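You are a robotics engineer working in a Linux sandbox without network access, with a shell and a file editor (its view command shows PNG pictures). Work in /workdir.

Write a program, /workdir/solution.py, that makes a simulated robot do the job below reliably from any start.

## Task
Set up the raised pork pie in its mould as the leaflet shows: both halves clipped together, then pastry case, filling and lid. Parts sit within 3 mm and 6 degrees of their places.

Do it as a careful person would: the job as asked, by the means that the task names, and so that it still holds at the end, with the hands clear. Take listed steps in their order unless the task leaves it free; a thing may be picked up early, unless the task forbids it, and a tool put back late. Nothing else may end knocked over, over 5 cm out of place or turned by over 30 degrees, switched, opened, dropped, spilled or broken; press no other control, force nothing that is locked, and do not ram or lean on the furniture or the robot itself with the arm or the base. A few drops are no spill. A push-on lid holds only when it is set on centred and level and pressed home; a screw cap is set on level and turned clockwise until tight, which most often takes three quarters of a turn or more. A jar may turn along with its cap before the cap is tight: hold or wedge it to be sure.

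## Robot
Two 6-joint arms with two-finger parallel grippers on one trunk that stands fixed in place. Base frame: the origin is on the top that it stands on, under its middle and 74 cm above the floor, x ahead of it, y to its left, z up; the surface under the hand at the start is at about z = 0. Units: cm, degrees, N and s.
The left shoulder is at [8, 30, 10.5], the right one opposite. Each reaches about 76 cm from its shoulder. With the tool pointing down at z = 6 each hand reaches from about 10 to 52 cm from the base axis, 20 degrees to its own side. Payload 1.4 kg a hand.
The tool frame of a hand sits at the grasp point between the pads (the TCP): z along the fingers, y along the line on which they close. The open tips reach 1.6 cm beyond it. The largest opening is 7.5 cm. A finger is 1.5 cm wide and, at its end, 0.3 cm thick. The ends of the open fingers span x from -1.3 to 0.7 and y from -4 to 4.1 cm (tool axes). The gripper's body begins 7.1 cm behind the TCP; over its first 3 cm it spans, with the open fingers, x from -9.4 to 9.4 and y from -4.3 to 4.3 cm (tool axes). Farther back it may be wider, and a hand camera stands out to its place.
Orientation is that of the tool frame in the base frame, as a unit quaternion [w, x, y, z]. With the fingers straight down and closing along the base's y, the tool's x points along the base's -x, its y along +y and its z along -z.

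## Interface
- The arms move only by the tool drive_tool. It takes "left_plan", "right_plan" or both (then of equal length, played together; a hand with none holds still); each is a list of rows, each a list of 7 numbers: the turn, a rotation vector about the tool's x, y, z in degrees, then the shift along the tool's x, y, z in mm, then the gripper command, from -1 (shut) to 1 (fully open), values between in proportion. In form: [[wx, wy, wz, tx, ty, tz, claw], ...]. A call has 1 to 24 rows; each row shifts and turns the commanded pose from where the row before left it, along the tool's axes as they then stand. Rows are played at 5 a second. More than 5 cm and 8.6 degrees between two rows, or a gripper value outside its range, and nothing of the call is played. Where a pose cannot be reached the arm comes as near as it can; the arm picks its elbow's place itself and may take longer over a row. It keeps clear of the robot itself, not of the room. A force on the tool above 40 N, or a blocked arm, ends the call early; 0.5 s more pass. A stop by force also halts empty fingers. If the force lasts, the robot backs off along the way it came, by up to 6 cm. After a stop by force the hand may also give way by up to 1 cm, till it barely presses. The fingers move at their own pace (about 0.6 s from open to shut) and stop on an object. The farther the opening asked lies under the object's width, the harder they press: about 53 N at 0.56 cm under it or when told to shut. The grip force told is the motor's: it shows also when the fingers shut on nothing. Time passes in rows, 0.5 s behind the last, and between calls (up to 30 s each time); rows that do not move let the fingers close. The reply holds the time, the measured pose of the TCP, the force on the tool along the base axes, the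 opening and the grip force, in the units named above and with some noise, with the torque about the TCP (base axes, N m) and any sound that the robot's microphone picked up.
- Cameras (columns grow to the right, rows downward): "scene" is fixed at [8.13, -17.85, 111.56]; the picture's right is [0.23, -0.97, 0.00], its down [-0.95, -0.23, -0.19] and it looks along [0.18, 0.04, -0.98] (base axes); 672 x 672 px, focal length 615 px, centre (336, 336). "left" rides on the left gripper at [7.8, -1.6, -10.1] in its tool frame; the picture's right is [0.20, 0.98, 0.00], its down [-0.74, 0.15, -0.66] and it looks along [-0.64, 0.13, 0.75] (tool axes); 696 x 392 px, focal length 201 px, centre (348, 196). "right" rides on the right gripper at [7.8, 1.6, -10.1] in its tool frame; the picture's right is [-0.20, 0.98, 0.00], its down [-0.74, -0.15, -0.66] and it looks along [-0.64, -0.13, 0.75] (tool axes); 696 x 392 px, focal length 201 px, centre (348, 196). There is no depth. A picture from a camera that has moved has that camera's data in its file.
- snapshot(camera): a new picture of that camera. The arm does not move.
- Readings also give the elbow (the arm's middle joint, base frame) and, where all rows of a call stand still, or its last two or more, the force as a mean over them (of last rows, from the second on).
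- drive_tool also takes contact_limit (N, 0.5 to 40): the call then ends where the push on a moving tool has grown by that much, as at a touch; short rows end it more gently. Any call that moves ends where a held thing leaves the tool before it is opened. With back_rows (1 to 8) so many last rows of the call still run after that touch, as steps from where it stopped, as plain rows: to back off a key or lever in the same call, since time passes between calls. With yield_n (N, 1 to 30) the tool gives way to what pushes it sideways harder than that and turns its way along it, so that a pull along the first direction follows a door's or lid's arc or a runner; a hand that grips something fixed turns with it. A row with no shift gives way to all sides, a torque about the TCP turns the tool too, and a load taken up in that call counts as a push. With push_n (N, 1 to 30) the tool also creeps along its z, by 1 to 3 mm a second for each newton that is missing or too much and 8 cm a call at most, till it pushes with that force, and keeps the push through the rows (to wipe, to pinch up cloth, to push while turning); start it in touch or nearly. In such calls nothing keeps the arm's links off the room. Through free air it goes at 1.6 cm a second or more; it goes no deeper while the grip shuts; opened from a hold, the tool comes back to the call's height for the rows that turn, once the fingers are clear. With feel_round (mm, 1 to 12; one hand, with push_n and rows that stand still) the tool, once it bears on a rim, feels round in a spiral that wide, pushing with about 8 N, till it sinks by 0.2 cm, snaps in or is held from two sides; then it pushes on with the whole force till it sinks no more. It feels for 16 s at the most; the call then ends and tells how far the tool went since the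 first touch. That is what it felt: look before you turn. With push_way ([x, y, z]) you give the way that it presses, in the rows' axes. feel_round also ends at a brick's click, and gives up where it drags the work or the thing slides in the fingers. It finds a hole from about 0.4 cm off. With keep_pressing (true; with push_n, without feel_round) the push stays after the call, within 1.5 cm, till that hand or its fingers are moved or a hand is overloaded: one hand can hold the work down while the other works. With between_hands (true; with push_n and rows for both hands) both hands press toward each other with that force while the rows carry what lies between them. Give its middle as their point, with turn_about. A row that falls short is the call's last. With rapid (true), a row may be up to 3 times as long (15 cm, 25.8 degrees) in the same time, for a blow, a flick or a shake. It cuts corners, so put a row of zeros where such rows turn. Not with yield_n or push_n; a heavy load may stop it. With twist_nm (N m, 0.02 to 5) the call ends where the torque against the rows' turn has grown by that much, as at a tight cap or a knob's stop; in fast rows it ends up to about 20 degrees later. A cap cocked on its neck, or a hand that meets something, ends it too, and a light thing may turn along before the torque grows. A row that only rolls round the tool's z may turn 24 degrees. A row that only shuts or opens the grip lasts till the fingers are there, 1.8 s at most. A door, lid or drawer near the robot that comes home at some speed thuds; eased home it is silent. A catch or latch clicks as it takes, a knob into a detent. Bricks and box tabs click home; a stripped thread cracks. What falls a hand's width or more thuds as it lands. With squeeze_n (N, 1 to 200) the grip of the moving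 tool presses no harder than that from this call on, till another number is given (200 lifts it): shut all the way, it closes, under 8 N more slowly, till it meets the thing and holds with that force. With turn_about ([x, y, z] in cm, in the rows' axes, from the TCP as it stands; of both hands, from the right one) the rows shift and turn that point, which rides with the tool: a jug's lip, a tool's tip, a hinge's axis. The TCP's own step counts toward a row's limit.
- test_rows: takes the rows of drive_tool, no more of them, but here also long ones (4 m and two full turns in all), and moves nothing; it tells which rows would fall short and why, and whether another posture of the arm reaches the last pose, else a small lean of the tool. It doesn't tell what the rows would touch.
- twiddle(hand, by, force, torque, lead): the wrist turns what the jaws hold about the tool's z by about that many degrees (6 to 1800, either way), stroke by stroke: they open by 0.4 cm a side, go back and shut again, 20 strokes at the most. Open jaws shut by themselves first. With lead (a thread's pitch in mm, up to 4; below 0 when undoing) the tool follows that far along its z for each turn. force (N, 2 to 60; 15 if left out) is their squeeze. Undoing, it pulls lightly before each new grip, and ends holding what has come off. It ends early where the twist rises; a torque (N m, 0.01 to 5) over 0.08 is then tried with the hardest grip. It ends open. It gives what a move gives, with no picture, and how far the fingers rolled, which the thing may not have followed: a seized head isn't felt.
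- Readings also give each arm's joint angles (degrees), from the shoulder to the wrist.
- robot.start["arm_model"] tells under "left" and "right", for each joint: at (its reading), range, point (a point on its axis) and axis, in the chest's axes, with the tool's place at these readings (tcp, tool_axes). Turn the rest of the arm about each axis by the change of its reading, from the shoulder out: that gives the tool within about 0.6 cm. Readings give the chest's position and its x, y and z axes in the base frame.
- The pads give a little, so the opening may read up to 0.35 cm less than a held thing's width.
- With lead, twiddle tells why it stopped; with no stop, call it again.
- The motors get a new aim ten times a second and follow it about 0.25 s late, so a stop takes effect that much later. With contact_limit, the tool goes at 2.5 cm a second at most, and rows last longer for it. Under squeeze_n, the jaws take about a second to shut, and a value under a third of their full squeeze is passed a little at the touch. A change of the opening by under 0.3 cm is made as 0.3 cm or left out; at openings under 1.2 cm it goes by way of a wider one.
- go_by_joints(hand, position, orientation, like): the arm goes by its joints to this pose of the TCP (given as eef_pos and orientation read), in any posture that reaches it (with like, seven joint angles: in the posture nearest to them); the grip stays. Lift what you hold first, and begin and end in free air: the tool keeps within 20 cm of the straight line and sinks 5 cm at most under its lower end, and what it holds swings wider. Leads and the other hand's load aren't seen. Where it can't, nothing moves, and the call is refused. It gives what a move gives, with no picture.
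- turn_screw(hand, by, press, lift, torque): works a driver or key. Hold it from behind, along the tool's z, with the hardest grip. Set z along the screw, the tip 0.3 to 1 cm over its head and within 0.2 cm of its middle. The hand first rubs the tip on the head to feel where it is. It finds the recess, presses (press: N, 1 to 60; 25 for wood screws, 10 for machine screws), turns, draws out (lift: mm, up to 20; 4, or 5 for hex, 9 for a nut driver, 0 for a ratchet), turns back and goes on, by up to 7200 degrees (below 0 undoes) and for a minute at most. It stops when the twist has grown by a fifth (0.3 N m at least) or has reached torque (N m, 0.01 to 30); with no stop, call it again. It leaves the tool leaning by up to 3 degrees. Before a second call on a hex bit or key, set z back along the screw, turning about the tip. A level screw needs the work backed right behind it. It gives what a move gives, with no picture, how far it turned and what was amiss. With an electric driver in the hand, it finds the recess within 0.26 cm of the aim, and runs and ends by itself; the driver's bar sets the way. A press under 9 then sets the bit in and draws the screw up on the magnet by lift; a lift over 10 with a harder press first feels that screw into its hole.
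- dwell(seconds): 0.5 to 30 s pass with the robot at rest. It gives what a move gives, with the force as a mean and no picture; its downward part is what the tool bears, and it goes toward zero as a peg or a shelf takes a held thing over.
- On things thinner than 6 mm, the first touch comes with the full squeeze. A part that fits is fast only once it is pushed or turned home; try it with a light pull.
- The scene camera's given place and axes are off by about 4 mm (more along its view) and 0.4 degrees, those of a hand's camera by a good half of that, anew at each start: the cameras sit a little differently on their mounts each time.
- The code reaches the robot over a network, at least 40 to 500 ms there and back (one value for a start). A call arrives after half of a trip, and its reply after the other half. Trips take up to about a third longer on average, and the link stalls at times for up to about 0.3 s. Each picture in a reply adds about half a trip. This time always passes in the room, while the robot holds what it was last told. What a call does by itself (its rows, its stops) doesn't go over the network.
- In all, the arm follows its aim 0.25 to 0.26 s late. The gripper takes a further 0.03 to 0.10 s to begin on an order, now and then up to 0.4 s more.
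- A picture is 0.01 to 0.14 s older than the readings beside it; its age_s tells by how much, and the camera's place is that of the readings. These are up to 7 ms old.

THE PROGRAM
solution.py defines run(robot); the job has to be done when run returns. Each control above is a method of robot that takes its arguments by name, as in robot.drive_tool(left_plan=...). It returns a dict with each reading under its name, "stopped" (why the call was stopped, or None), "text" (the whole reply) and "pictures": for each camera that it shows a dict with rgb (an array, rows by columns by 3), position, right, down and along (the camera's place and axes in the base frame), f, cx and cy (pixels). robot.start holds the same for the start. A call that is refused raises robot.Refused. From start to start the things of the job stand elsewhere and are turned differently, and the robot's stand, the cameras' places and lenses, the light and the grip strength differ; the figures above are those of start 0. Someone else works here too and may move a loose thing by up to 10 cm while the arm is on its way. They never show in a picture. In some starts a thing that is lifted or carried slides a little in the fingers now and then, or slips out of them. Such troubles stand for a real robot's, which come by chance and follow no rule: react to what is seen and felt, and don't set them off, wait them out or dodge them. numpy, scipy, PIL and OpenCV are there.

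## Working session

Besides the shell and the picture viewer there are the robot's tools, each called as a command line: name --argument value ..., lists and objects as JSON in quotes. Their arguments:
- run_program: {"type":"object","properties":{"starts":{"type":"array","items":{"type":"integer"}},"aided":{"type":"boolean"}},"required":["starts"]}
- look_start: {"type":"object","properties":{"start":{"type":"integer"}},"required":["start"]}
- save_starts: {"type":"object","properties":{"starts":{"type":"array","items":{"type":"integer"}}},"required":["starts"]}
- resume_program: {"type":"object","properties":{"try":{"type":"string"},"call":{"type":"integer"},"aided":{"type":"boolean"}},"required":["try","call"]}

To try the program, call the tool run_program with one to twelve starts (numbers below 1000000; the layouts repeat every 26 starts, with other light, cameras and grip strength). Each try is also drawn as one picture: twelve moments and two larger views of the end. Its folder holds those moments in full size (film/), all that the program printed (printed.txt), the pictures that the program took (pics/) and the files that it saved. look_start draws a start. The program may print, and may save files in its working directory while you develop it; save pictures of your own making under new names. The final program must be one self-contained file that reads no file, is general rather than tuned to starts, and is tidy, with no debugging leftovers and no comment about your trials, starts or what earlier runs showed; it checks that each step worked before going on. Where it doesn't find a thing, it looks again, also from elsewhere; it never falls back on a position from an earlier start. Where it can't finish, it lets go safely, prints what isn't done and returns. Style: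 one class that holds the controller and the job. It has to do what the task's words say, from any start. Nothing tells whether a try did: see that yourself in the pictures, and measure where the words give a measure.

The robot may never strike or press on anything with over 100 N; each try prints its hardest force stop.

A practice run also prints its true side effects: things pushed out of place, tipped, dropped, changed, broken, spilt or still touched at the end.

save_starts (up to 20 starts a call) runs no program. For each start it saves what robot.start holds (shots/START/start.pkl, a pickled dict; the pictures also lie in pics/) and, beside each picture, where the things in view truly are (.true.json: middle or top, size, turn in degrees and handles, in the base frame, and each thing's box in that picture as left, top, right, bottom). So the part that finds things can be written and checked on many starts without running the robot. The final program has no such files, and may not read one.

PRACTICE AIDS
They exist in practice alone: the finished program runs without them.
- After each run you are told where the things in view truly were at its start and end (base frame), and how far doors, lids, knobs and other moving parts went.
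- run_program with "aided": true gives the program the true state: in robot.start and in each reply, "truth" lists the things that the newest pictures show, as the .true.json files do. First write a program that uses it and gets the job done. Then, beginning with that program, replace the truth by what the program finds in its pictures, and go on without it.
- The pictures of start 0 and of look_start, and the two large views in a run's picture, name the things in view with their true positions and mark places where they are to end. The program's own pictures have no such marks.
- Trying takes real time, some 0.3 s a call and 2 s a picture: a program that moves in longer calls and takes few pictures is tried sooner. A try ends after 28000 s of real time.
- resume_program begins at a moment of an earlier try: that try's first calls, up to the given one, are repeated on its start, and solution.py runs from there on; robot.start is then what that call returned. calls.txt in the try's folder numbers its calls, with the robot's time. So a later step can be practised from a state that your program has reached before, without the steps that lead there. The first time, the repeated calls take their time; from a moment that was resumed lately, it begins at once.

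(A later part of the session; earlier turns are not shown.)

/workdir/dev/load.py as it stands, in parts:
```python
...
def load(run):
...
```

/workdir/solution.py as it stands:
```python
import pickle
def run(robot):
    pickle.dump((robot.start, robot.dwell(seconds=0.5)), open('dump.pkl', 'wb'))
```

```bash
cd /workdir; cat > dev/x_text.py <<'EOF'
def run(robot):
    r = robot.start
    print(r['right_eef_pos'], r['right_joint angles'], [l for l in r['text'].split('\n') if not l.startswith(('left_','right_','chest','clock','right joints','left joints'))])
EOF
cp dev/x_text.py solution.py; cd dev; cat > /tmp/t8.py <<'EOF'
import sys;sys.path.insert(0,'/workdir/dev')
from rep import *
st,calls=pickle.load(open('/workdir/runs/071_start2013/calls.pkl','rb'))
for i,(n,k,r) in enumerate(calls[:30]):
    if n=='drive_tool':print(i+1,r['right_eef_pos'],r['right_joint angles'])
EOF
python3 /tmp/t8.py
```

```text
2 [-7.34, -55.22, 15.75] [-116.2, 10.7, 0.0, 85.1, 82.0, 90.0, -11.0]
3 [-11.26, -50.72, 16.49] [-129.8, 9.8, 0.0, 84.8, 85.4, 90.0, 0.0]
4 [-11.28, -50.73, 16.5] [-129.8, 9.8, 0.0, 84.8, 85.4, 90.0, 0.0]
5 [-11.29, -50.73, 16.51] [-129.9, 9.8, 0.0, 84.7, 85.4, 90.0, 0.0]
8 [12.77, -58.56, 15.25] [-76.0, 10.3, 0.0, 86.4, 78.7, 88.3, -11.2]
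9 [38.72, -30.25, 13.67] [0.8, 14.5, 0.0, 84.7, 74.1, 85.4, -27.4]
10 [28.5, -3.59, 12.09] [51.0, 17.0, 0.0, 84.9, 70.6, 83.6, -38.4]
12 [27.93, -2.05, 8.69] [52.6, 16.0, 0.0, 93.9, 59.1, 82.3, -37.8]
14 [28.25, -2.17, 6.23] [51.9, 16.1, 0.0, 99.5, 52.3, 82.1, -37.3]
16 [28.3, -2.15, 6.14] [51.9, 16.1, 0.0, 99.7, 52.0, 81.9, -37.3]
18 [28.31, -2.15, 6.14] [51.9, 16.1, 0.0, 99.7, 52.0, 81.9, -37.3]
19 [28.39, -2.22, 8.85] [51.7, 15.3, 0.0, 94.5, 58.2, 82.0, -37.5]
21 [33.06, -21.35, 12.64] [19.3, -1.1, 0.0, 104.3, 69.4, 78.7, -70.6]
23 [33.4, -21.83, 12.93] [18.3, -2.0, 0.0, 104.6, 68.9, 78.7, -71.9]
25 [32.79, -21.6, 7.26] [19.3, -3.1, 0.0, 118.8, 54.3, 79.1, -70.9]
27 [32.77, -21.49, 7.28] [20.7, -3.1, 0.0, 118.8, 54.0, 81.1, -69.3]
29 [32.93, -21.83, 7.26] [19.2, -3.2, 0.0, 118.9, 54.1, 79.7, -70.7]
```

resume_program --try "061_start2013" --call 10

```text
start 2013: the program ran to its end; ended at 67 s after 0 calls; force stops 0; side effects: none; picture: runs/077_start2013/film.png
truly, at the start (base frame, cm): mould half middle [27.2, -3.0, 4.1], turned -90.0 degrees; mould half middle [42.9, -18.6, 4.1], turned 95.0 degrees; mould clip middle [19.5, -9.0, 4.3], turned -90.0 degrees; mould clip middle [19.5, -35.0, 4.3], turned -90.0 degrees; pastry case middle [38.2, -38.2, 4.3], turned 165.0 degrees; pork filling middle [15.7, -42.1, 3.6], turned 149.0 degrees; pastry lid middle [28.5, -42.0, 3.7], turned -90.0 degrees; mould base middle [29.0, -22.0, 1.9], turned -90.0 degrees; red prep board middle [29.0, -22.0, 1.8], turned -90.0 degrees
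truly, at the end (base frame, cm): mould half middle [27.2, -3.0, 4.1], turned -90.0 degrees; mould half middle [42.9, -18.6, 4.1], turned 95.0 degrees; mould clip middle [19.5, -9.0, 4.3], turned -90.0 degrees; pastry case middle [38.2, -38.2, 4.3], turned 165.0 degrees; pork filling middle [15.7, -42.1, 3.6], turned 149.0 degrees; pastry lid middle [28.5, -42.0, 3.7], turned -90.0 degrees; mould base middle [29.0, -22.0, 1.9], turned -90.0 degrees; red prep board middle [29.0, -22.0, 1.8], turned -90.0 degrees; pork pie leaflet middle [57.3, -24.9, 13.3], turned -93.0 degrees
[28.48, -3.67, 12.18] [50.9, 16.8, 0.0, 84.9, 70.7, 83.6, -38.5] []
```

resume_program --try "061_start2013" --call 21

```text
start 2013: the program ran to its end; ended at 91 s after 0 calls; force stops 0; side effects: gm half0 is still touched; picture: runs/078_start2013/film.png
truly, at the start (base frame, cm): mould half middle [27.2, -3.0, 4.1], turned -90.0 degrees; mould half middle [42.9, -18.6, 4.1], turned 95.0 degrees; mould clip middle [19.5, -9.0, 4.3], turned -90.0 degrees; mould clip middle [19.5, -35.0, 4.3], turned -90.0 degrees; pastry case middle [38.2, -38.2, 4.3], turned 165.0 degrees; pork filling middle [15.7, -42.1, 3.6], turned 149.0 degrees; pastry lid middle [28.5, -42.0, 3.7], turned -90.0 degrees; mould base middle [29.0, -22.0, 1.9], turned -90.0 degrees; red prep board middle [29.0, -22.0, 1.8], turned -90.0 degrees
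truly, at the end (base frame, cm): mould half middle [31.5, -21.5, 10.7], turned -90.0 degrees; mould half middle [42.9, -18.6, 4.1], turned 94.0 degrees; mould clip middle [19.5, -9.0, 4.3], turned -90.0 degrees; mould clip middle [19.5, -35.0, 4.3], turned -90.0 degrees; pastry case middle [38.2, -38.2, 4.3], turned 165.0 degrees; pork filling middle [15.7, -42.1, 3.6], turned 149.0 degrees; pastry lid middle [28.5, -42.0, 3.7], turned -90.0 degrees; mould base middle [29.0, -22.0, 1.9], turned -90.0 degrees; red prep board middle [29.0, -22.0, 1.8], turned -90.0 degrees; pork pie leaflet middle [57.3, -24.9, 13.3], turned -93.0 degrees
[33.13, -21.43, 12.62] [17.5, -2.3, 0.0, 105.5, 68.4, 75.7, -72.7] []
```

resume_program --try "061_start2013" --call 25

```text
start 2013: the program ran to its end; ended at 98 s after 0 calls; force stops 0; side effects: gm half0 is still touched; picture: runs/079_start2013/film.png
truly, at the start (base frame, cm): mould half middle [27.2, -3.0, 4.1], turned -90.0 degrees; mould half middle [42.9, -18.6, 4.1], turned 95.0 degrees; mould clip middle [19.5, -9.0, 4.3], turned -90.0 degrees; mould clip middle [19.5, -35.0, 4.3], turned -90.0 degrees; pastry case middle [38.2, -38.2, 4.3], turned 165.0 degrees; pork filling middle [15.7, -42.1, 3.6], turned 149.0 degrees; pastry lid middle [28.5, -42.0, 3.7], turned -90.0 degrees; mould base middle [29.0, -22.0, 1.9], turned -90.0 degrees; red prep board middle [29.0, -22.0, 1.8], turned -90.0 degrees
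truly, at the end (base frame, cm): mould half middle [31.3, -21.9, 5.0], turned -90.0 degrees; mould half middle [42.9, -18.6, 4.1], turned 94.0 degrees; mould clip middle [19.5, -9.0, 4.3], turned -90.0 degrees; mould clip middle [19.5, -35.0, 4.3], turned -90.0 degrees; pastry case middle [38.2, -38.2, 4.3], turned 165.0 degrees; pork filling middle [15.7, -42.1, 3.6], turned 149.0 degrees; pastry lid middle [28.5, -42.0, 3.7], turned -90.0 degrees; mould base middle [29.0, -22.0, 1.9], turned -90.0 degrees; red prep board middle [29.0, -22.0, 1.8], turned -90.0 degrees; pork pie leaflet middle [57.3, -24.9, 13.3], turned -93.0 degrees
[32.84, -21.77, 7.01] [17.3, -4.4, 0.0, 120.6, 52.6, 76.3, -72.8] []
```

```bash
cd /workdir && wc -l src/*.py && cat build.sh
```

```text
   223 src/a_geometry.py
   354 src/b_shapes.py
   298 src/c_vision.py
   546 src/d_see.py
   287 src/e_move.py
   238 src/f_plan.py
   465 src/g_job.py
  2411 total
#!/bin/sh
cd /workdir/src && cat [a-z]_*.py > ../dev/pie.py
```

```bash
cd /workdir && cat src/e_move.py
```

```text
    # ------------------------------------------------------------ moving

    @staticmethod
    def rows_through(hand, aims):
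        poses = [tool_at(hand.arm, aim) for aim in [hand.aim, *aims]]
        steps = [inv(before) @ after for before, after in zip(poses, poses[1:])]
        claw = 2 * hand.opening / WIDEST - 1
        return [[*rotvec(step).tolist(), *(10 * step[:3, 3]).tolist(), claw] for step in steps]

    def play(self, hand, aims, **options):
        """Drives a hand through joint aims, a row for each."""
        aims = np.clip(aims, JOINT_LOW + 1, JOINT_HIGH - 1)
        rows = self.rows_through(hand, aims)
        for first in range(0, len(rows), 24):
            try:
                reply = self.robot.drive_tool(**{hand.side + '_plan': rows[first:first + 24]},
                                              **options)
            except self.robot.Refused as refusal:
                raise Setback(f'a move was refused: {refusal}') from None
            hand.aim = aims[min(first + 24, len(aims)) - 1]
            for each in self.hands:
                self.take_readings(each, reply)
            stop = reply['stopped'] or ''
            if stop or 'short by' in reply['text'] or np.abs(hand.read - hand.aim).max() > 10:
                hand.aim = hand.read - hand.sag
            if hand.part and ('left the tool' in stop or hand.width < 0.5 * hand.grip.width):
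                lost = self.leave_hand(hand)
                lost.pose = None
                raise Setback(f'the {lost.kind.name} has slipped out')
            if 'left the tool' in stop:
                self.play(hand, aims[norm(aims - hand.aim).argmin():], **options)
                return
            if stop:
                raise Setback(f'a move was stopped: {stop}')

    @staticmethod
    def leave_hand(hand):
        """Notes that the held part has left the fingers here, and gives it."""
        part, hand.part = hand.part, None
        part.pose = part.left_at = hand.pose @ hand.hold
        part.fell = None
        return part

    def arrive(self, hand, aims, target, way, free):
        """Plays aims that bring joints to a target; in free air, notes how far off they stop."""
        steps, last = [], hand.aim
        for aim in aims + [aims[-1], aims[-1], aims[-1] - 0.5 * way * FRICTION]:
            distance, angle = apart(tool_at(hand.arm, last), tool_at(hand.arm, aim))
            steps += list(np.linspace(last, aim, 2 + int(max(distance / 4.4, angle / 7.6)))[1:])
            last = aim
        self.play(hand, steps)
        if free:
            in_range = (aims[-1] > JOINT_LOW + 1) & (aims[-1] < JOINT_HIGH - 1)
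            sag = hand.sag + 0.7 * (in_range & (np.abs(way) > 0.95)) * (hand.read - target)
            hand.sag = np.clip(sag, hand.usual_sag - 0.7, hand.usual_sag + 0.7)

    def glide(self, hand, *goals, pace=2.5, free=True, offset=None):
        """Moves the tool through poses at about `pace` cm a row, leading each joint's friction.

        On the way, the offset of the hand's readings goes over into the one that is given.
        """
        targets, leads, start, descent = [], [], hand.pose, (hand.pose - goals[-1])[2, 3]
        for goal in goals:
            turn = joints_for(hand.arm, goal) - joints_for(hand.arm, start)
            distance, angle = apart(start, goal)
            shares = eased(max(distance, max(angle, *np.abs(turn)) / 1.9), pace,
                           1.15 if pace < 1.5 else 1.6)
            way = np.tanh(turn / 0.4)
            targets += [joints_for(hand.arm, pose)
                        for pose in poses_between(hand.arm, start, goal, shares)]
            leads += [way * FRICTION] * len(shares)
            start = goal
        offset = hand.offset if offset is None else offset
        targets = targets - np.linspace(hand.offset, offset, len(targets))
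        self.arrive(hand, list(targets - hand.sag + leads), targets[-1], way, free)
        self.locate(hand, tool_at(hand.arm, hand.read + offset))
        if descent > 0.5 and (hand.pose - goals[-1])[2, 3] > 1.6:
            hand.sag = hand.usual_sag
            raise Setback('something is in the way')

    def move_to(self, hand, goal, pace):
        """Glides to a near pose, leaning the tool if that is out of reach."""
        self.glide(hand, within_reach(hand.arm, goal, margin=0), pace=pace)

    @staticmethod
    def key_points(hand, pose):
        """Where it matters with the tool at this pose: the held part's foot, or the fingertips."""
        if not hand.part:
            return apply(pose, [(1.5, 0, 1), (-2.5, 0, 1), (0, 2, 1), (0, -2, 1), (0, 0, -5)])
        long, wide, _ = hand.part.kind.mesh.size / 2
        points = [(long, 0, 0), (-long, 0, 0), (0, wide, 0), (0, -wide, 0), (0, 0, 6)]
        return apply(pose @ hand.hold, hand.part.kind.mesh.middle * (1, 1, 0) + points)

    def misses(self, hand, pose, goal, tolerance):
        """Errors of the key points, in tolerances; these are given as (level, height)."""
        errors = self.key_points(hand, goal) - self.key_points(hand, pose)
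        return errors * np.outer((1, 1, 1, 1, 0.3), 1 / np.array(tolerance)[[0, 0, 1]])

    def joint_effects(self, hand, pose, tolerance=(1, 1)):
        """What a degree of each joint does to the key points, in tolerances."""
        turned = [tool_at(hand.arm, joints_for(hand.arm, pose) + 0.1 * one) for one in np.eye(6)]
        return 10 * np.stack([self.misses(hand, pose, tool, tolerance) for tool in turned], axis=-1)

    def best_turn(self, hand, goal, tolerance, choices):
        """The turn of the first choice of joints that comes close to the goal, else of the last."""
        misses = self.misses(hand, hand.pose, goal, tolerance).ravel()
        effects = self.joint_effects(hand, hand.pose, tolerance).reshape(-1, 6)
        for joints in map(list, choices):
            turn = np.zeros(6)
            turn[joints] = np.linalg.lstsq(effects[:, joints], misses, rcond=None)[0]
            if norm((misses - effects @ turn).reshape(-1, 3)).max() < 0.6:
                break
        return turn

    def nudge(self, hand, turn, away=UP, free=True, run_up=RUN_UP):
        """Turns some joints a little. Each comes in from the side that lies `away` from harm.

        With no such side, they turn straight from where they are.
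        """
        clearing = -turn if away is None else away @ self.joint_effects(hand, hand.pose)[:4].mean(0)
        way = np.where(clearing > 0.03, -1, 1) * (np.abs(turn) > 0.08)
        back = np.minimum(turn * way, 0) - RUN_UP - FRICTION
        start = np.where((way != 0) & (turn * way < run_up), hand.read + way * back - hand.sag,
                         hand.aim)
        end = start + way * (np.maximum(way * (hand.read + turn - hand.sag - start), 0) + FRICTION)
        aims = [*np.linspace(hand.aim, start, 3)[1:],
                *np.linspace(start, end, 3 + int(np.abs(end - start).max() / 0.6))]
        self.arrive(hand, aims, hand.read + turn, way, free)

    def settle(self, hand, goal, tolerance, away=UP):
        """Brings the tool to a near pose by the readings, with as few joints as will do."""
        choices = sorted((joints for size in range(1, 7)
                          for joints in itertools.combinations(range(6), size)),
                         key=lambda joints: sum((3, 2, 2.5, 1, 1, 0.5)[i] for i in joints))
        for _ in range(3):
            if norm(self.misses(hand, hand.pose, goal, tolerance)).max() < 1:
                return
            self.nudge(hand, self.best_turn(hand, goal, tolerance, choices), away)

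    def short_of(self, hand, goal, step, joints):
        """The pose from which these joints alone shift the key points by `step` to the goal."""
        turn = np.zeros(6)
        effects = self.joint_effects(hand, goal)[:4].mean(0)
        turn[joints] = np.linalg.lstsq(effects[:, joints], step, rcond=0.1)[0]
        return tool_at(hand.arm, joints_for(hand.arm, goal) - turn)

    def dip(self, hand, depth, run_up=RUN_UP):
        """Lowers the tool by the shoulder alone, which keeps it from straying sideways."""
        turn = self.best_turn(hand, shift(z=-depth) @ hand.pose, (1, 0.02), [SHOULDER])
        self.nudge(hand, turn, free=depth < 0, run_up=run_up)

    def feel_down(self, hand, goal, presses):
        """Dips past a goal, farther each time while the load stays high; gives how high that is."""
        for press in presses:
            self.dip(hand, self.height_over(hand, goal) + press)
            if self.height_over(hand, goal) < 0.2:
                break
        return self.height_over(hand, goal)

    def set_fingers(self, hand, opening, rows=2, **options):
        hand.opening = min(opening, WIDEST)
        self.play(hand, [hand.aim] * rows, **options)

    # ------------------------------------------------------------ keeping clear

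    def obstacles(self, hand, leave_out=()):
        """Points on everything that this hand has to keep clear of."""
        clouds = [apply(part.pose, part.kind.points) for part in self.standing(leave_out)]
        clouds += [apply(self.board, BOARD_POINTS), POLE_POINTS]
        other = self.other(hand)
        *links, tool = links_at(other.arm, other.read + other.offset)
        clouds += [apply(link, LINK_POINTS) for link in links[:2]] + [other.arm.foot + FOOT_POINTS]
        clouds.append(apply(tool @ shift(x=-1, z=-26), LINK_POINTS * (1.8, 1, 1)))
        return np.vstack(clouds)

    def clearance(self, hand, tool, opening, obstacles):
        """The least gap between the hand and the obstacles, the top and the leaflet behind."""
        low, high = hand_boxes(opening)
        corners = apply(tool, np.vstack([np.where(pick, low, high)
                                         for pick in itertools.product((0, 1), repeat=3)]))
        along, behind, height = apply(inv(self.board), corners).T
        to_leaflet = (17.2 + 0.36 * height - behind)[np.abs(along) < 28].min(initial=3)
        elbow = links_at(hand.arm, joints_for(hand.arm, tool))[1][:3, 3]
        return min(box_gap(low, high, apply(inv(tool), obstacles)), to_leaflet,
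                   (height - self.ground(corners)).min(), norm(elbow[:2]) - 9)

    def spares_itself(self, hand, tool, margin):
        """Whether the hand stays off its own arm and foot. Near cases are put to the robot."""
        arm, away = hand.arm, unit((tool[:3, 3] - hand.arm.foot) * (1, 1, 0))
        tool = frame(-margin * away) @ tool
        if not -1.4 < self_gap(arm, tool) < 2.2:
            return self_gap(arm, tool) > 0
        outside = within_reach(arm, frame(12 * away + 3 * UP) @ tool)
        way = poses_between(arm, hand.pose, outside, (0.33, 0.66, 1))
        aims = [joints_for(arm, pose) - hand.offset - hand.sag
                for pose in [*way, self.backed_off(tool, 2.5), tool]]
        rows = self.rows_through(hand, np.clip(aims, JOINT_LOW + 1, JOINT_HIGH - 1))
        try:
            return 'short' not in self.robot.test_rows(**{hand.side + '_plan': rows})['text']
        except self.robot.Refused:
            return False

    def load_clearance(self, mesh, pose, obstacles):
        """The least gap between a carried part and the obstacles or the top."""
        corners = apply(pose, mesh.corners)
        low, high = mesh.corners.min(0, keepdims=True), mesh.corners.max(0, keepdims=True)
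        return min(box_gap(low, high, apply(inv(pose), obstacles)),
                   (corners[:, 2] - self.ground(corners)).min())

    def travel(self, hand, goal):
        """Goes to a pose over the lowest way that is clear."""
        obstacles, arm, opening = self.obstacles(hand), hand.arm, max(hand.width, hand.opening)

        def raised(pose, height, radius=None):
            pose = shift(z=max(0, height - pose[2, 3])) @ pose
            if radius:
                pose[:2, 3] = arm.foot[:2] + radius * unit((pose[:3, 3] - arm.foot)[:2])
            return clear_of_itself(arm, pose)

        def room_along(way):
            least = math.inf
            for start, end in zip(way, way[1:]):
                shares = np.linspace(0, 1, 3 + int(np.dot(apart(start, end), (0.5, 0.12))))
                for pose in poses_between(arm, start, end, shares):
                    least = min(least, 1.3 + 0.2 * slack(arm, pose), 0.05 + self_gap(arm, pose) / 2,
                                self.clearance(hand, pose, opening, obstacles))
                    if hand.part:
                        load = pose @ hand.hold
                        least = min(least, self.load_clearance(hand.mesh, load, obstacles))
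                    if least < 0.3:
                        return least
            return least

        floor, best, most = min(hand.pose[2, 3], goal[2, 3], 25) if hand.part else 12.5, None, 0.3
        for height, radius in itertools.product(np.arange(floor, 26, 1.5), (None, 27)):
            way = [raised(hand.pose, height), raised(goal, height)]
            if radius:
                way[1:1] = raised(hand.pose, height, radius), raised(goal, height, radius)
            room = room_along(way)
            if room > most:
                best, most = [hand.pose, *way, goal], room
            if room > 1.2:
                break
        if best is None:
            raise Setback('there is no clear way')
        stops = [end for start, end in zip(best, best[1:]) if sum(apart(start, end)) > 0.1]
        if stops:
            self.sweep(hand, stops)

    def sweep(self, hand, stops):
        self.glide(hand, *stops, pace=2 if hand.part else 3.5,
                   offset=self.expected_offset(hand, stops[-1]))
        hand.usual_sag = hand.sag

    @staticmethod
    def expected_offset(hand, goal):
        """How the readings will be off at a far pose, by how they were off in like postures."""
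        if not hand.sightings:
            return hand.offset
        read = joints_for(hand.arm, goal) - hand.offset
        reads, offsets, errors = map(np.array, zip(*hand.sightings))
        weights = (8 + norm((reads - read) * (1, 1, 1, 0.5, 0.5, 0.3))) ** -4
        pose = tool_at(hand.arm, read + np.average(offsets, 0, weights))
        shifted = tool_at(hand.arm, read)[:3, 3] + np.average(errors, 0, weights)
        pose[:3, 3] = (pose[:3, 3] + shifted) / 2
        return joints_for(hand.arm, pose) - read

    @staticmethod
    def beside_foot(hand, bearing):
        """A pose high over the top, swung outward from straight ahead by the bearing."""
        turn = (0, 0, bearing * np.sign(hand.arm.foot[1]))
        return frame(hand.arm.foot, turn) @ shift(x=27, z=6) @ POINTING_DOWN

    def choose_berth(self, hand, view):
        """Finds where a parked arm hides least of the top from the scene camera."""
        spots = apply(self.board, [(x, y, 2) for x in range(-36, 37, 3) for y in range(-21, 22, 3)])

        def merit(bearing):
            covers = self.arm_covers(hand, joints_for(hand.arm, self.beside_foot(hand, bearing)))
            return in_sight(view, spots, covers).sum() - 0.01 * bearing

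        hand.berth = self.beside_foot(hand, max(BERTHS, key=merit))

    def park(self, hand):
        if apart(hand.pose, hand.berth)[0] > 5:
            self.travel(hand, hand.berth)
```

```bash
cd /workdir && cat src/g_job.py
```

```text
    # ------------------------------------------------------------ handling

    def approach(self, part):
        """Brings a hand over a part, and gives the take; or finds the part in place after all."""
        take = self.choose_take(part)
        for looks in range(4):
            (hand, hover), before = self.lookout(part, take), part.pose
            self.park(self.other(hand))
            hand.opening = WIDEST
            self.travel(hand, hover)
            self.inspect(hand, part)
            if self.is_seated(part):
                return None
            if looks < 2 or np.dot(apart(before, part.pose), (1, 0.1)) > 1:
                take = self.choose_take(part)
            if not take and self.is_down(part):
                part.placed = True
                return None
            if not take:
                self.give_up_on(part, 'cannot be reached', before)
            gap, angle = apart(hover, self.lookout(part, take)[1])
            if take.hand is hand and gap < 3.5 and angle < 35:
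                hand.opening = take.grip.opening
                self.tried_grips.append(take.grip)
                return take
        raise Setback(f'the {part.kind.name} keeps moving')

    def pick(self, part, take):
        """Takes a part and lifts it."""
        hand = take.hand
        for height in (3, 0):
            self.move_to(hand, self.backed_off(part.pose @ take.on_part, height), pace=1.2)
            before = part.pose
            self.look(hand, self.on_its_own(part))
            if part.support < SURE or apart(before, part.pose)[0] > 1:
                raise Setback(f'the {part.kind.name} is not where it was')
        self.settle(hand, part.pose @ take.on_part, (0.2, 0.2))
        self.look(hand, self.on_its_own(part))
        if apart(hand.pose, part.pose @ take.on_part)[0] > 0.9:
            raise Setback('the hand cannot be lined up')
        self.close_on(hand, part, take.grip)
        self.move_to(hand, self.backed_off(hand.pose, 3), pace=0.8)
        self.look(hand)

    def close_on(self, hand, part, grip):
        """Shuts the fingers, which centre the part between them, and checks their width."""
        sort = part.kind
        off = inv(hand.pose) @ part.pose @ grip.pose
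        self.set_fingers(hand, 0, rows=8, squeeze_n=sort.squeeze)
        if not 0.68 * grip.width < hand.width < grip.width + 0.45:
            raise Setback(f'the fingers missed the {sort.name}')
        hand.part, hand.grip, hand.mesh, hand.support = part, grip, sort.mesh, 0
        hand.sunk = hand.bumped = part.put_in = False
        hand.hold = hand.grasp = (frame(off[:3, 3] * (1, 0, 1), rotvec(off) * (0, 1, 0))
                                  @ inv(grip.pose))

    def let_go(self, hand, extra=1.2):
        """Opens the fingers a little round the part; higher up, if a rim is in their way."""
        self.leave_hand(hand)
        opening = min(max(hand.width, hand.grip.width) + extra, WIDEST)
        self.set_fingers(hand, opening, rows=3)
        for _ in range(3):
            if hand.width < opening - 0.35:
                self.set_fingers(hand, hand.width - 0.4, rows=3)
                self.dip(hand, -0.6)
                self.set_fingers(hand, opening, rows=3)

    def line_up(self, hand, goal, tolerance, away=UP):
        """Steers the tool to the pose that `goal` gives, looking after each move.

        If the joints will not come to rest just there, it settles for less and less.
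        """
        for leniency in (1, 1, 1, 1, 1, 1.5, 2, 2.5, 3, 4):
            if norm(self.misses(hand, hand.pose, goal(), tolerance)).max() < leniency:
                return
            if norm(self.misses(hand, hand.pose, goal(), (0.5, 0.5))).max() > 1:
                self.glide(hand, goal(), pace=0.8)
            else:
                self.settle(hand, goal(), tolerance, away)
            self.watch_mould(hand)
        raise Setback('the hand cannot be lined up')

    def height_over(self, hand, goal):
        """How far the held part's foot is above where it would be with the tool at the goal."""
        return (self.key_points(hand, hand.pose) - self.key_points(hand, goal))[:4, 2].mean()

    def put_aside(self, hand):
        """Stands the held part on the board, to be taken in another way, or else puts it back."""
        part = hand.part
        release = self.good_stopover(part, hand, hand.grip, hand.hold)
        if release is None:
            release = part.pose
        self.travel(hand, within_reach(hand.arm, shift(z=2.5) @ release @ inv(hand.hold)))
        self.look(hand)
        self.move_to(hand, shift(z=0.7) @ release @ inv(hand.hold), pace=0.6)
        self.look(hand)
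        points = apply(hand.pose @ hand.hold, part.kind.points)
        by_its_ends = abs(hand.pose[2, 1]) > 0.6
        gap = 0.15 if by_its_ends else 0.3 if part.kind is FILLING else -0.05
        self.dip(hand, (points[:, 2] - self.ground(points)).min() - gap)
        if by_its_ends:
            self.let_go(hand, 0.7)
            self.move_to(hand, self.drawn_back(hand.pose), pace=0.4)
        else:
            self.let_go(hand)
        landing = levelled(part.pose, 0) if tilt(part.pose) < 45 else part.pose
        part.pose = self.at_rest(part.kind, landing)
        self.glide(hand, within_reach(hand.arm, shift(z=3.5) @ hand.pose), pace=1)

    def slide_in(self, hand, tool):
        """Feels for the plate beside a half's place, then swings the half in by the wrist."""
        outward = (tool() @ hand.hold)[:3, 1]
        for gap in (0.8, 1.4):
            self.line_up(hand, lambda: self.short_of(hand, tool(z=0.6), -gap * outward, WRIST),
                         (0.25, 0.15), outward + UP)
            floor = self.feel_down(hand, tool(), (0.25, 0.45))
            self.dip(hand, -0.2)
            if floor < 0.3:  # any higher, it has met the boss
                break
            self.watch_mould(hand)
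        for press in (0.05, 0.15, 0.25):
            goal = tool(y=-press - 0.1 * len(self.placed(HALF)), z=floor + 0.2)
            self.nudge(hand, self.best_turn(hand, goal, (0.1, 0.5), [WRIST]), outward, free=False)
            self.watch_mould(hand)
            on_seat = inv(tool() @ hand.hold) @ hand.pose @ hand.hold
            flanges = apply(on_seat, [(6, 0, 0), (-6, 0, 0)])
            if flanges[:, 1].max() < 0.13 and abs(flanges[:, 0].mean()) < 0.2:
                break
        self.dip(hand, max(0.15, self.height_over(hand, tool(z=floor)) + 0.1), run_up=0)

    def lower_in(self, hand, tool):
        """Finds the mouth of the held part's place with a short dip, then takes it down."""
        sort = hand.part.kind
        out, probe = 0.25 * (sort is CLIP), sort.mouth - 0.6
        for x, y in ((0, 0), (0, 0), (0, 0.1), (0, -0.1), (0.12, 0), (-0.12, 0)):
            self.line_up(hand, lambda: self.short_of(hand, tool(out + x, y, sort.mouth), -0.6 * UP,
                                                     SHOULDER), (sort.leeway, 0.2))
            self.feel_down(hand, tool(z=probe), (0, 0.3))
            hand.bumped = True
            self.watch_mould(hand)
            if self.height_over(hand, tool(z=probe)) < 0.3:
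                break
            self.dip(hand, -0.7)
            self.watch_mould(hand)
        else:
            raise Setback(f'the {sort.name} does not go in')
        hand.sunk, drop = True, self.drop_of(hand)
        for height in np.linspace(probe, drop, 1 + max(1, round((probe - drop) / 1.8)))[1:]:
            self.glide(hand, tool(out, 0, height), pace=0.4, free=False)
            self.watch_mould(hand)
            if self.height_over(hand, tool(z=height)) > 0.5:
                raise Setback(f'the {sort.name} sticks on its way down')

    @staticmethod
    def drop_of(hand):
        """How high over its place the held part is trimmed: the fingers stay out of any rim."""
        sort = hand.part.kind
        if sort not in (CASE, FILLING):
            return sort.drop
        return sort.mouth + 0.4 - apply(inv(hand.hold), FINGERTIPS)[:, 2].min()

    def held_place(self, hand, x=0.0, z=0.0):
        """The tool's pose with the held part so far from the leaflet's place for it."""
        place = self.place_near(hand.part.kind, hand.pose @ hand.hold)
        return place @ shift(x, 0, z) @ inv(hand.hold)

    def trim(self, hand):
        """Steers a part that is all but down by the wrist alone, which shoves nothing far.

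        A clip is pushed a little too far inward, so that the flanges stop it.
        """
        for _ in range(5):
            goal = self.held_place(hand, -0.08 * (hand.part.kind is CLIP), self.drop_of(hand))
            if self.height_over(hand, goal) < -0.2:
                self.dip(hand, self.height_over(hand, goal))
            elif norm(self.misses(hand, hand.pose, goal, (0.11, 9))).max() > 1:
                turn = self.best_turn(hand, goal, (0.1, 1), [WRIST])
                self.nudge(hand, turn, away=None, free=False, run_up=0)
            else:
                return
            self.watch_mould(hand)

    def seat(self, hand, planned):
        """Carries the held part to its place."""
        part, sort = hand.part, hand.part.kind

        def tool(x=0.0, y=0.0, z=0.0):
            seat = min(self.seats(part), key=lambda seat: apart(seat, planned)[1])
            return seat @ shift(x, y, z) @ inv(hand.hold)

        def above():
            pose = tool(y=1.1, z=6.4) if sort is HALF else tool(z=sort.mouth + 1.5)
            return within_reach(hand.arm, pose)

        self.travel(hand, above())
        self.watch_mould(hand, anew=True)
        if self.base.support < SURE:
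            self.survey()
            self.travel(hand, above())
            self.watch_mould(hand, anew=True)
        self.line_up(hand, above, (0.4, 0.5) if sort is HALF else (1, 1))
        if sort is HALF:
            self.slide_in(hand, tool)
        else:
            self.lower_in(hand, tool)

    def true_up(self, part, take):
        """Shuts the fingers just where a part belongs, which pushes it there from close by."""
        hand = take.hand

        def goal():
            return self.place_near(part.kind, part.pose) @ take.on_part

        for height in (3, 0):
            self.move_to(hand, self.backed_off(goal(), height), pace=1)
            self.watch_mould(hand)
        self.line_up(hand, goal, (0.1, 0.25))
        self.close_on(hand, part, take.grip)
        hand.sunk = True
        self.watch_mould(hand)

    def centre_filling(self, hand, part, view):
        """Pinches the case along the way that it or the filling is off; gives the last picture.

        A pinch that is askew may turn them both. They are then pinched squarely and turned back.
        """
        for limit in (0.19, 0.21, 0.23, 0.25, 0.27, 0.3):
            if not self.is_near_place(part, (0.7, 20)):
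                break
            for case in self.placed(CASE):
                self.measure_again(view, case)
            poses = [inv(self.base.pose) @ one.pose for one in [part, *self.placed(CASE)]]
            x, y = max((pose[:2, 3] for pose in poses), key=norm)
            yaws = [(heading(pose) + 90) % 180 - 90 for pose in poses]
            if np.abs(yaws).max() > 4 and abs(np.mean(yaws)) > 1.5:
                self.pinch_rim(hand, yaws[-1:], twist=-np.mean(yaws))
            elif math.hypot(x, y) > limit:
                turn = np.clip((90 - math.degrees(math.atan2(x, y))) % 180 - 90, -33, 33)
                self.pinch_rim(hand, (turn, -turn))
            else:
                break
            view = self.draw_off(hand, part)
        return view

    def pinch_rim(self, hand, turns, twist=0):
        """Shuts the fingers on the case's rim, askew by the first of the turns that is in reach.

        This centres the case between them, and its soft wall centres the filling. Before the
        fingers open, the wrist turns both by the twist.
        """
        def goal(turn, height=1.9):
            place = self.place_near(FILLING, hand.pose @ inv(hand.grip.pose))
            return place @ frame(height * UP, turn * UP) @ hand.grip.pose

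        obstacles = self.obstacles(hand, self.placed(CASE))
        turn = next((turn for turn in turns if slack(hand.arm, goal(turn)) > 4
                     and self.has_room(hand, goal(turn), WIDEST, obstacles, 0.1)), 0)
        self.set_fingers(hand, WIDEST, rows=3)
        for height, tolerance in ((3.2, (0.18, 0.5)), (1.9, (0.13, 0.13))):
            self.glide(hand, goal(turn, height), pace=0.8)
            self.watch_mould(hand)
            self.line_up(hand, lambda: goal(turn, height), tolerance)
        for _ in range(2):
            self.set_fingers(hand, 0, rows=8, squeeze_n=4)
            on_the_halves = hand.width > 6.3 + abs(turn) / 50
            if twist and not on_the_halves:
                turned = turned_about(hand.pose, self.base.pose[:3, 3], twist * UP)
                self.nudge(hand, self.best_turn(hand, turned, (0.1, 0.5), [WRIST]), away=None,
                           free=False, run_up=0)
            self.set_fingers(hand, WIDEST, rows=3)
            if not on_the_halves:
                return
            self.dip(hand, -0.25)

    def draw_off(self, hand, part):
        """Lifts the empty hand off a part, and looks at it."""
        self.move_to(hand, self.backed_off(hand.pose, 4), pace=1)
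        return self.inspect(hand, part)

    def leave_in_place(self, hand):
        """Lets go of a part that is in its place, and checks it and the parts before it."""
        part, sort = hand.part, hand.part.kind
        if sort is not HALF:
            self.trim(hand)
        if sort in (CLIP, LID):
            self.dip(hand, max(0.1, self.height_over(hand, self.held_place(hand)) + 0.05), run_up=0)
        self.let_go(hand)
        if sort is LID:  # its soft chimney may have sat nearer to one finger; both now centre it
            for opening in (hand.grip.width + 0.05, hand.opening):
                self.set_fingers(hand, opening, rows=5)
        part.pose, part.put_in = levelled(part.pose, self.place_near(sort, part.pose)[2, 3]), True
        view = self.draw_off(hand, part)
        if sort is FILLING:
            view = self.centre_filling(hand, part, view)
        for other in self.unlocked(HALF, CLIP):
            self.check_unmoved(view, other)
        if not self.is_seated(part):
            print('The {} is {:.1f} cm and {:.0f} degrees off its place.'.format(
                sort.name, *self.misfit(part)))
            part.doubts += 1

    def measure_again(self, view, part):
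        """Updates the pose of a placed part, if enough of it shows; gives whether it did."""
        self.focus(view, [part])
        found = self.seated_fit(view, part)
        if found.support > 0.35 and found.shown > 0.3:
            part.pose = found.pose
        return part.pose is found.pose

    def check_unmoved(self, view, part):
        """Has a placed part looked at again if it seems to have been pushed away."""
        limits = (0.35 + 0.1 * part.doubts, 6)
        if self.measure_again(view, part) and not self.is_near_place(part, limits):
            part.placed, part.doubts = False, part.doubts + 1

    def is_seated(self, part):
        """Counts a part as placed if it is near enough; each correction makes it more lenient."""
        leniency = 1 + 0.25 * max(0, part.doubts - 1)
        if self.is_near_place(part, leniency * np.array(part.kind.tolerance)):
            part.placed, self.tried_grips = True, []
        return part.placed

    # ------------------------------------------------------------ the steps

    def get_bearings(self):
        """Finds the board roughly, to move the arms clear of it, and then again in full view."""
        view = self.scene_view(anew=True)
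        for hand in self.hands:
            self.choose_berth(hand, view)
            self.park(hand)
        self.scene_view(anew=True)

    def survey(self):
        for hand in self.hands:
            self.park(hand)
        self.take_stock(self.scene_view())

    def hunches(self, part):
        """Where to look first for a part that is missing after it left the hand."""
        if part.left_at is None:
            return []
        poses = self.seats(part) if part.put_in or part.kind in FOODS else []
        fallen = self.at_rest(part.kind, levelled(part.left_at, 0))
        poses.insert(len(poses) if self.is_over_base(fallen, 6) else 0, fallen)
        return [pose for pose in poses if not self.is_mirage(part.kind, pose)]

    def hunt(self, part):
        """Looks for a missing part with the arms elsewhere: from above, and from the hands.

        A hand is rolled a quarter turn, so that its wide picture takes in the arm's own foot.
        """
        for hand, bearing in itertools.product(self.hands, (50, 0, -50)):
            self.park(self.other(hand))
            self.travel(hand, self.beside_foot(hand, bearing) @ spin(z=90))
            self.take_stock(self.scene_view())
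            if part.pose is None:
                found = self.search(self.look(hand), part, hand.pose[:3, 3], 25)
                part.pose = found.pose if found and found.rating >= 0.4 else None
            if part.pose is not None:
                return
        self.mirages.clear()
        if part is not self.base and part.put_in:
            print(f'The {part.kind.name} was let go in its place, and shows nowhere else.')
            part.pose, part.placed, part.doubts = self.seats(part)[0], True, 2
        raise Setback(f'the {part.kind.name} is not in sight')

    def to_do(self):
        return [part for part in self.parts if not part.placed]

    def next_part(self):
        """The first part that is not in place, or its twin while that one gives trouble."""
        twins = [part for part in self.to_do() if part.kind is self.to_do()[0].kind]
        return min(twins, key=lambda part: part.tries // 4)

    def empty_hands(self):
        for hand in self.hands:
            if hand.part:
                self.put_aside(hand)

    def step(self):
        """Takes the next part to its place, or to where it can be taken there from."""
        self.empty_hands()
        self.survey()
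        if not self.to_do():
            return
        part = self.next_part()
        if self.base.pose is None:
            self.hunt(self.base)
        if part.pose is None:
            part.pose = next(iter(self.hunches(part)), None)
        if part.pose is None:
            self.hunt(part)
        take = self.approach(part)
        if take and take.truing:
            self.true_up(part, take)
            self.leave_in_place(take.hand)
        elif take:
            self.pick(part, take)
            if take.seat is not None:
                self.fit_in(take)

    def fit_in(self, take):
        """Seats the held part. A mishap may shift halves that are not yet held by both clips."""
        try:
            self.seat(take.hand, take.seat)
        except Setback:
            if self.is_over_base(take.hand.pose, 10):
                for half in self.unlocked(HALF):
                    half.placed = False
            raise
        self.leave_in_place(take.hand)

    def back_off(self):
        """Lifts the hands clear after a setback."""
        for hand in self.hands:
            if not hand.part and hand.opening == 0:
                self.set_fingers(hand, hand.width + 1.2)
            if hand.pose[2, 3] < 14:
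                way = UP if abs(hand.pose[2, 1]) > 0.6 else self.way_out(hand.pose)
                self.move_to(hand, frame((6 if hand.part else 4) * way) @ hand.pose, pace=0.8)
            hand.sunk = False

    def set_down(self):
        """Lowers what is still held straight down, as far as there is room, and lets it go."""
        for hand in self.hands:
            if hand.part:
                obstacles, goal = self.obstacles(hand), hand.pose
                while min(self.load_clearance(hand.mesh, goal @ hand.hold, obstacles),
                          self.clearance(hand, goal, hand.width + 1.2, obstacles)) > 0.4:
                    goal = shift(z=-0.2) @ goal
                self.move_to(hand, goal, pace=0.8)
                self.let_go(hand)
        self.back_off()

    def attempt(self, action):
        """Does something; after a setback or any other error, backs off and gives False."""
        try:
            action()
            return True
        except Exception as setback:
            print(f'Setback: {setback}.')
            if action != self.back_off:
                self.attempt(self.back_off)
            return False

    def insist(self, action):
        return any(self.attempt(action) for _ in range(3))

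    def run(self):
        self.insist(self.get_bearings)
        while self.board is not None and self.to_do() and self.next_part().tries < 20:
            self.next_part().tries += 1
            self.attempt(self.step)
            if not self.to_do():
                self.insist(self.survey)
        if self.board is not None and self.to_do():
            if not self.insist(self.empty_hands):
                self.insist(self.set_down)
            self.insist(self.survey)
        left = ', '.join(part.kind.name for part in self.to_do())
        print(f'Not in place: {left}.' if left else 'The pie is set up.')


def run(robot):
    PieMaker(robot).run()
```

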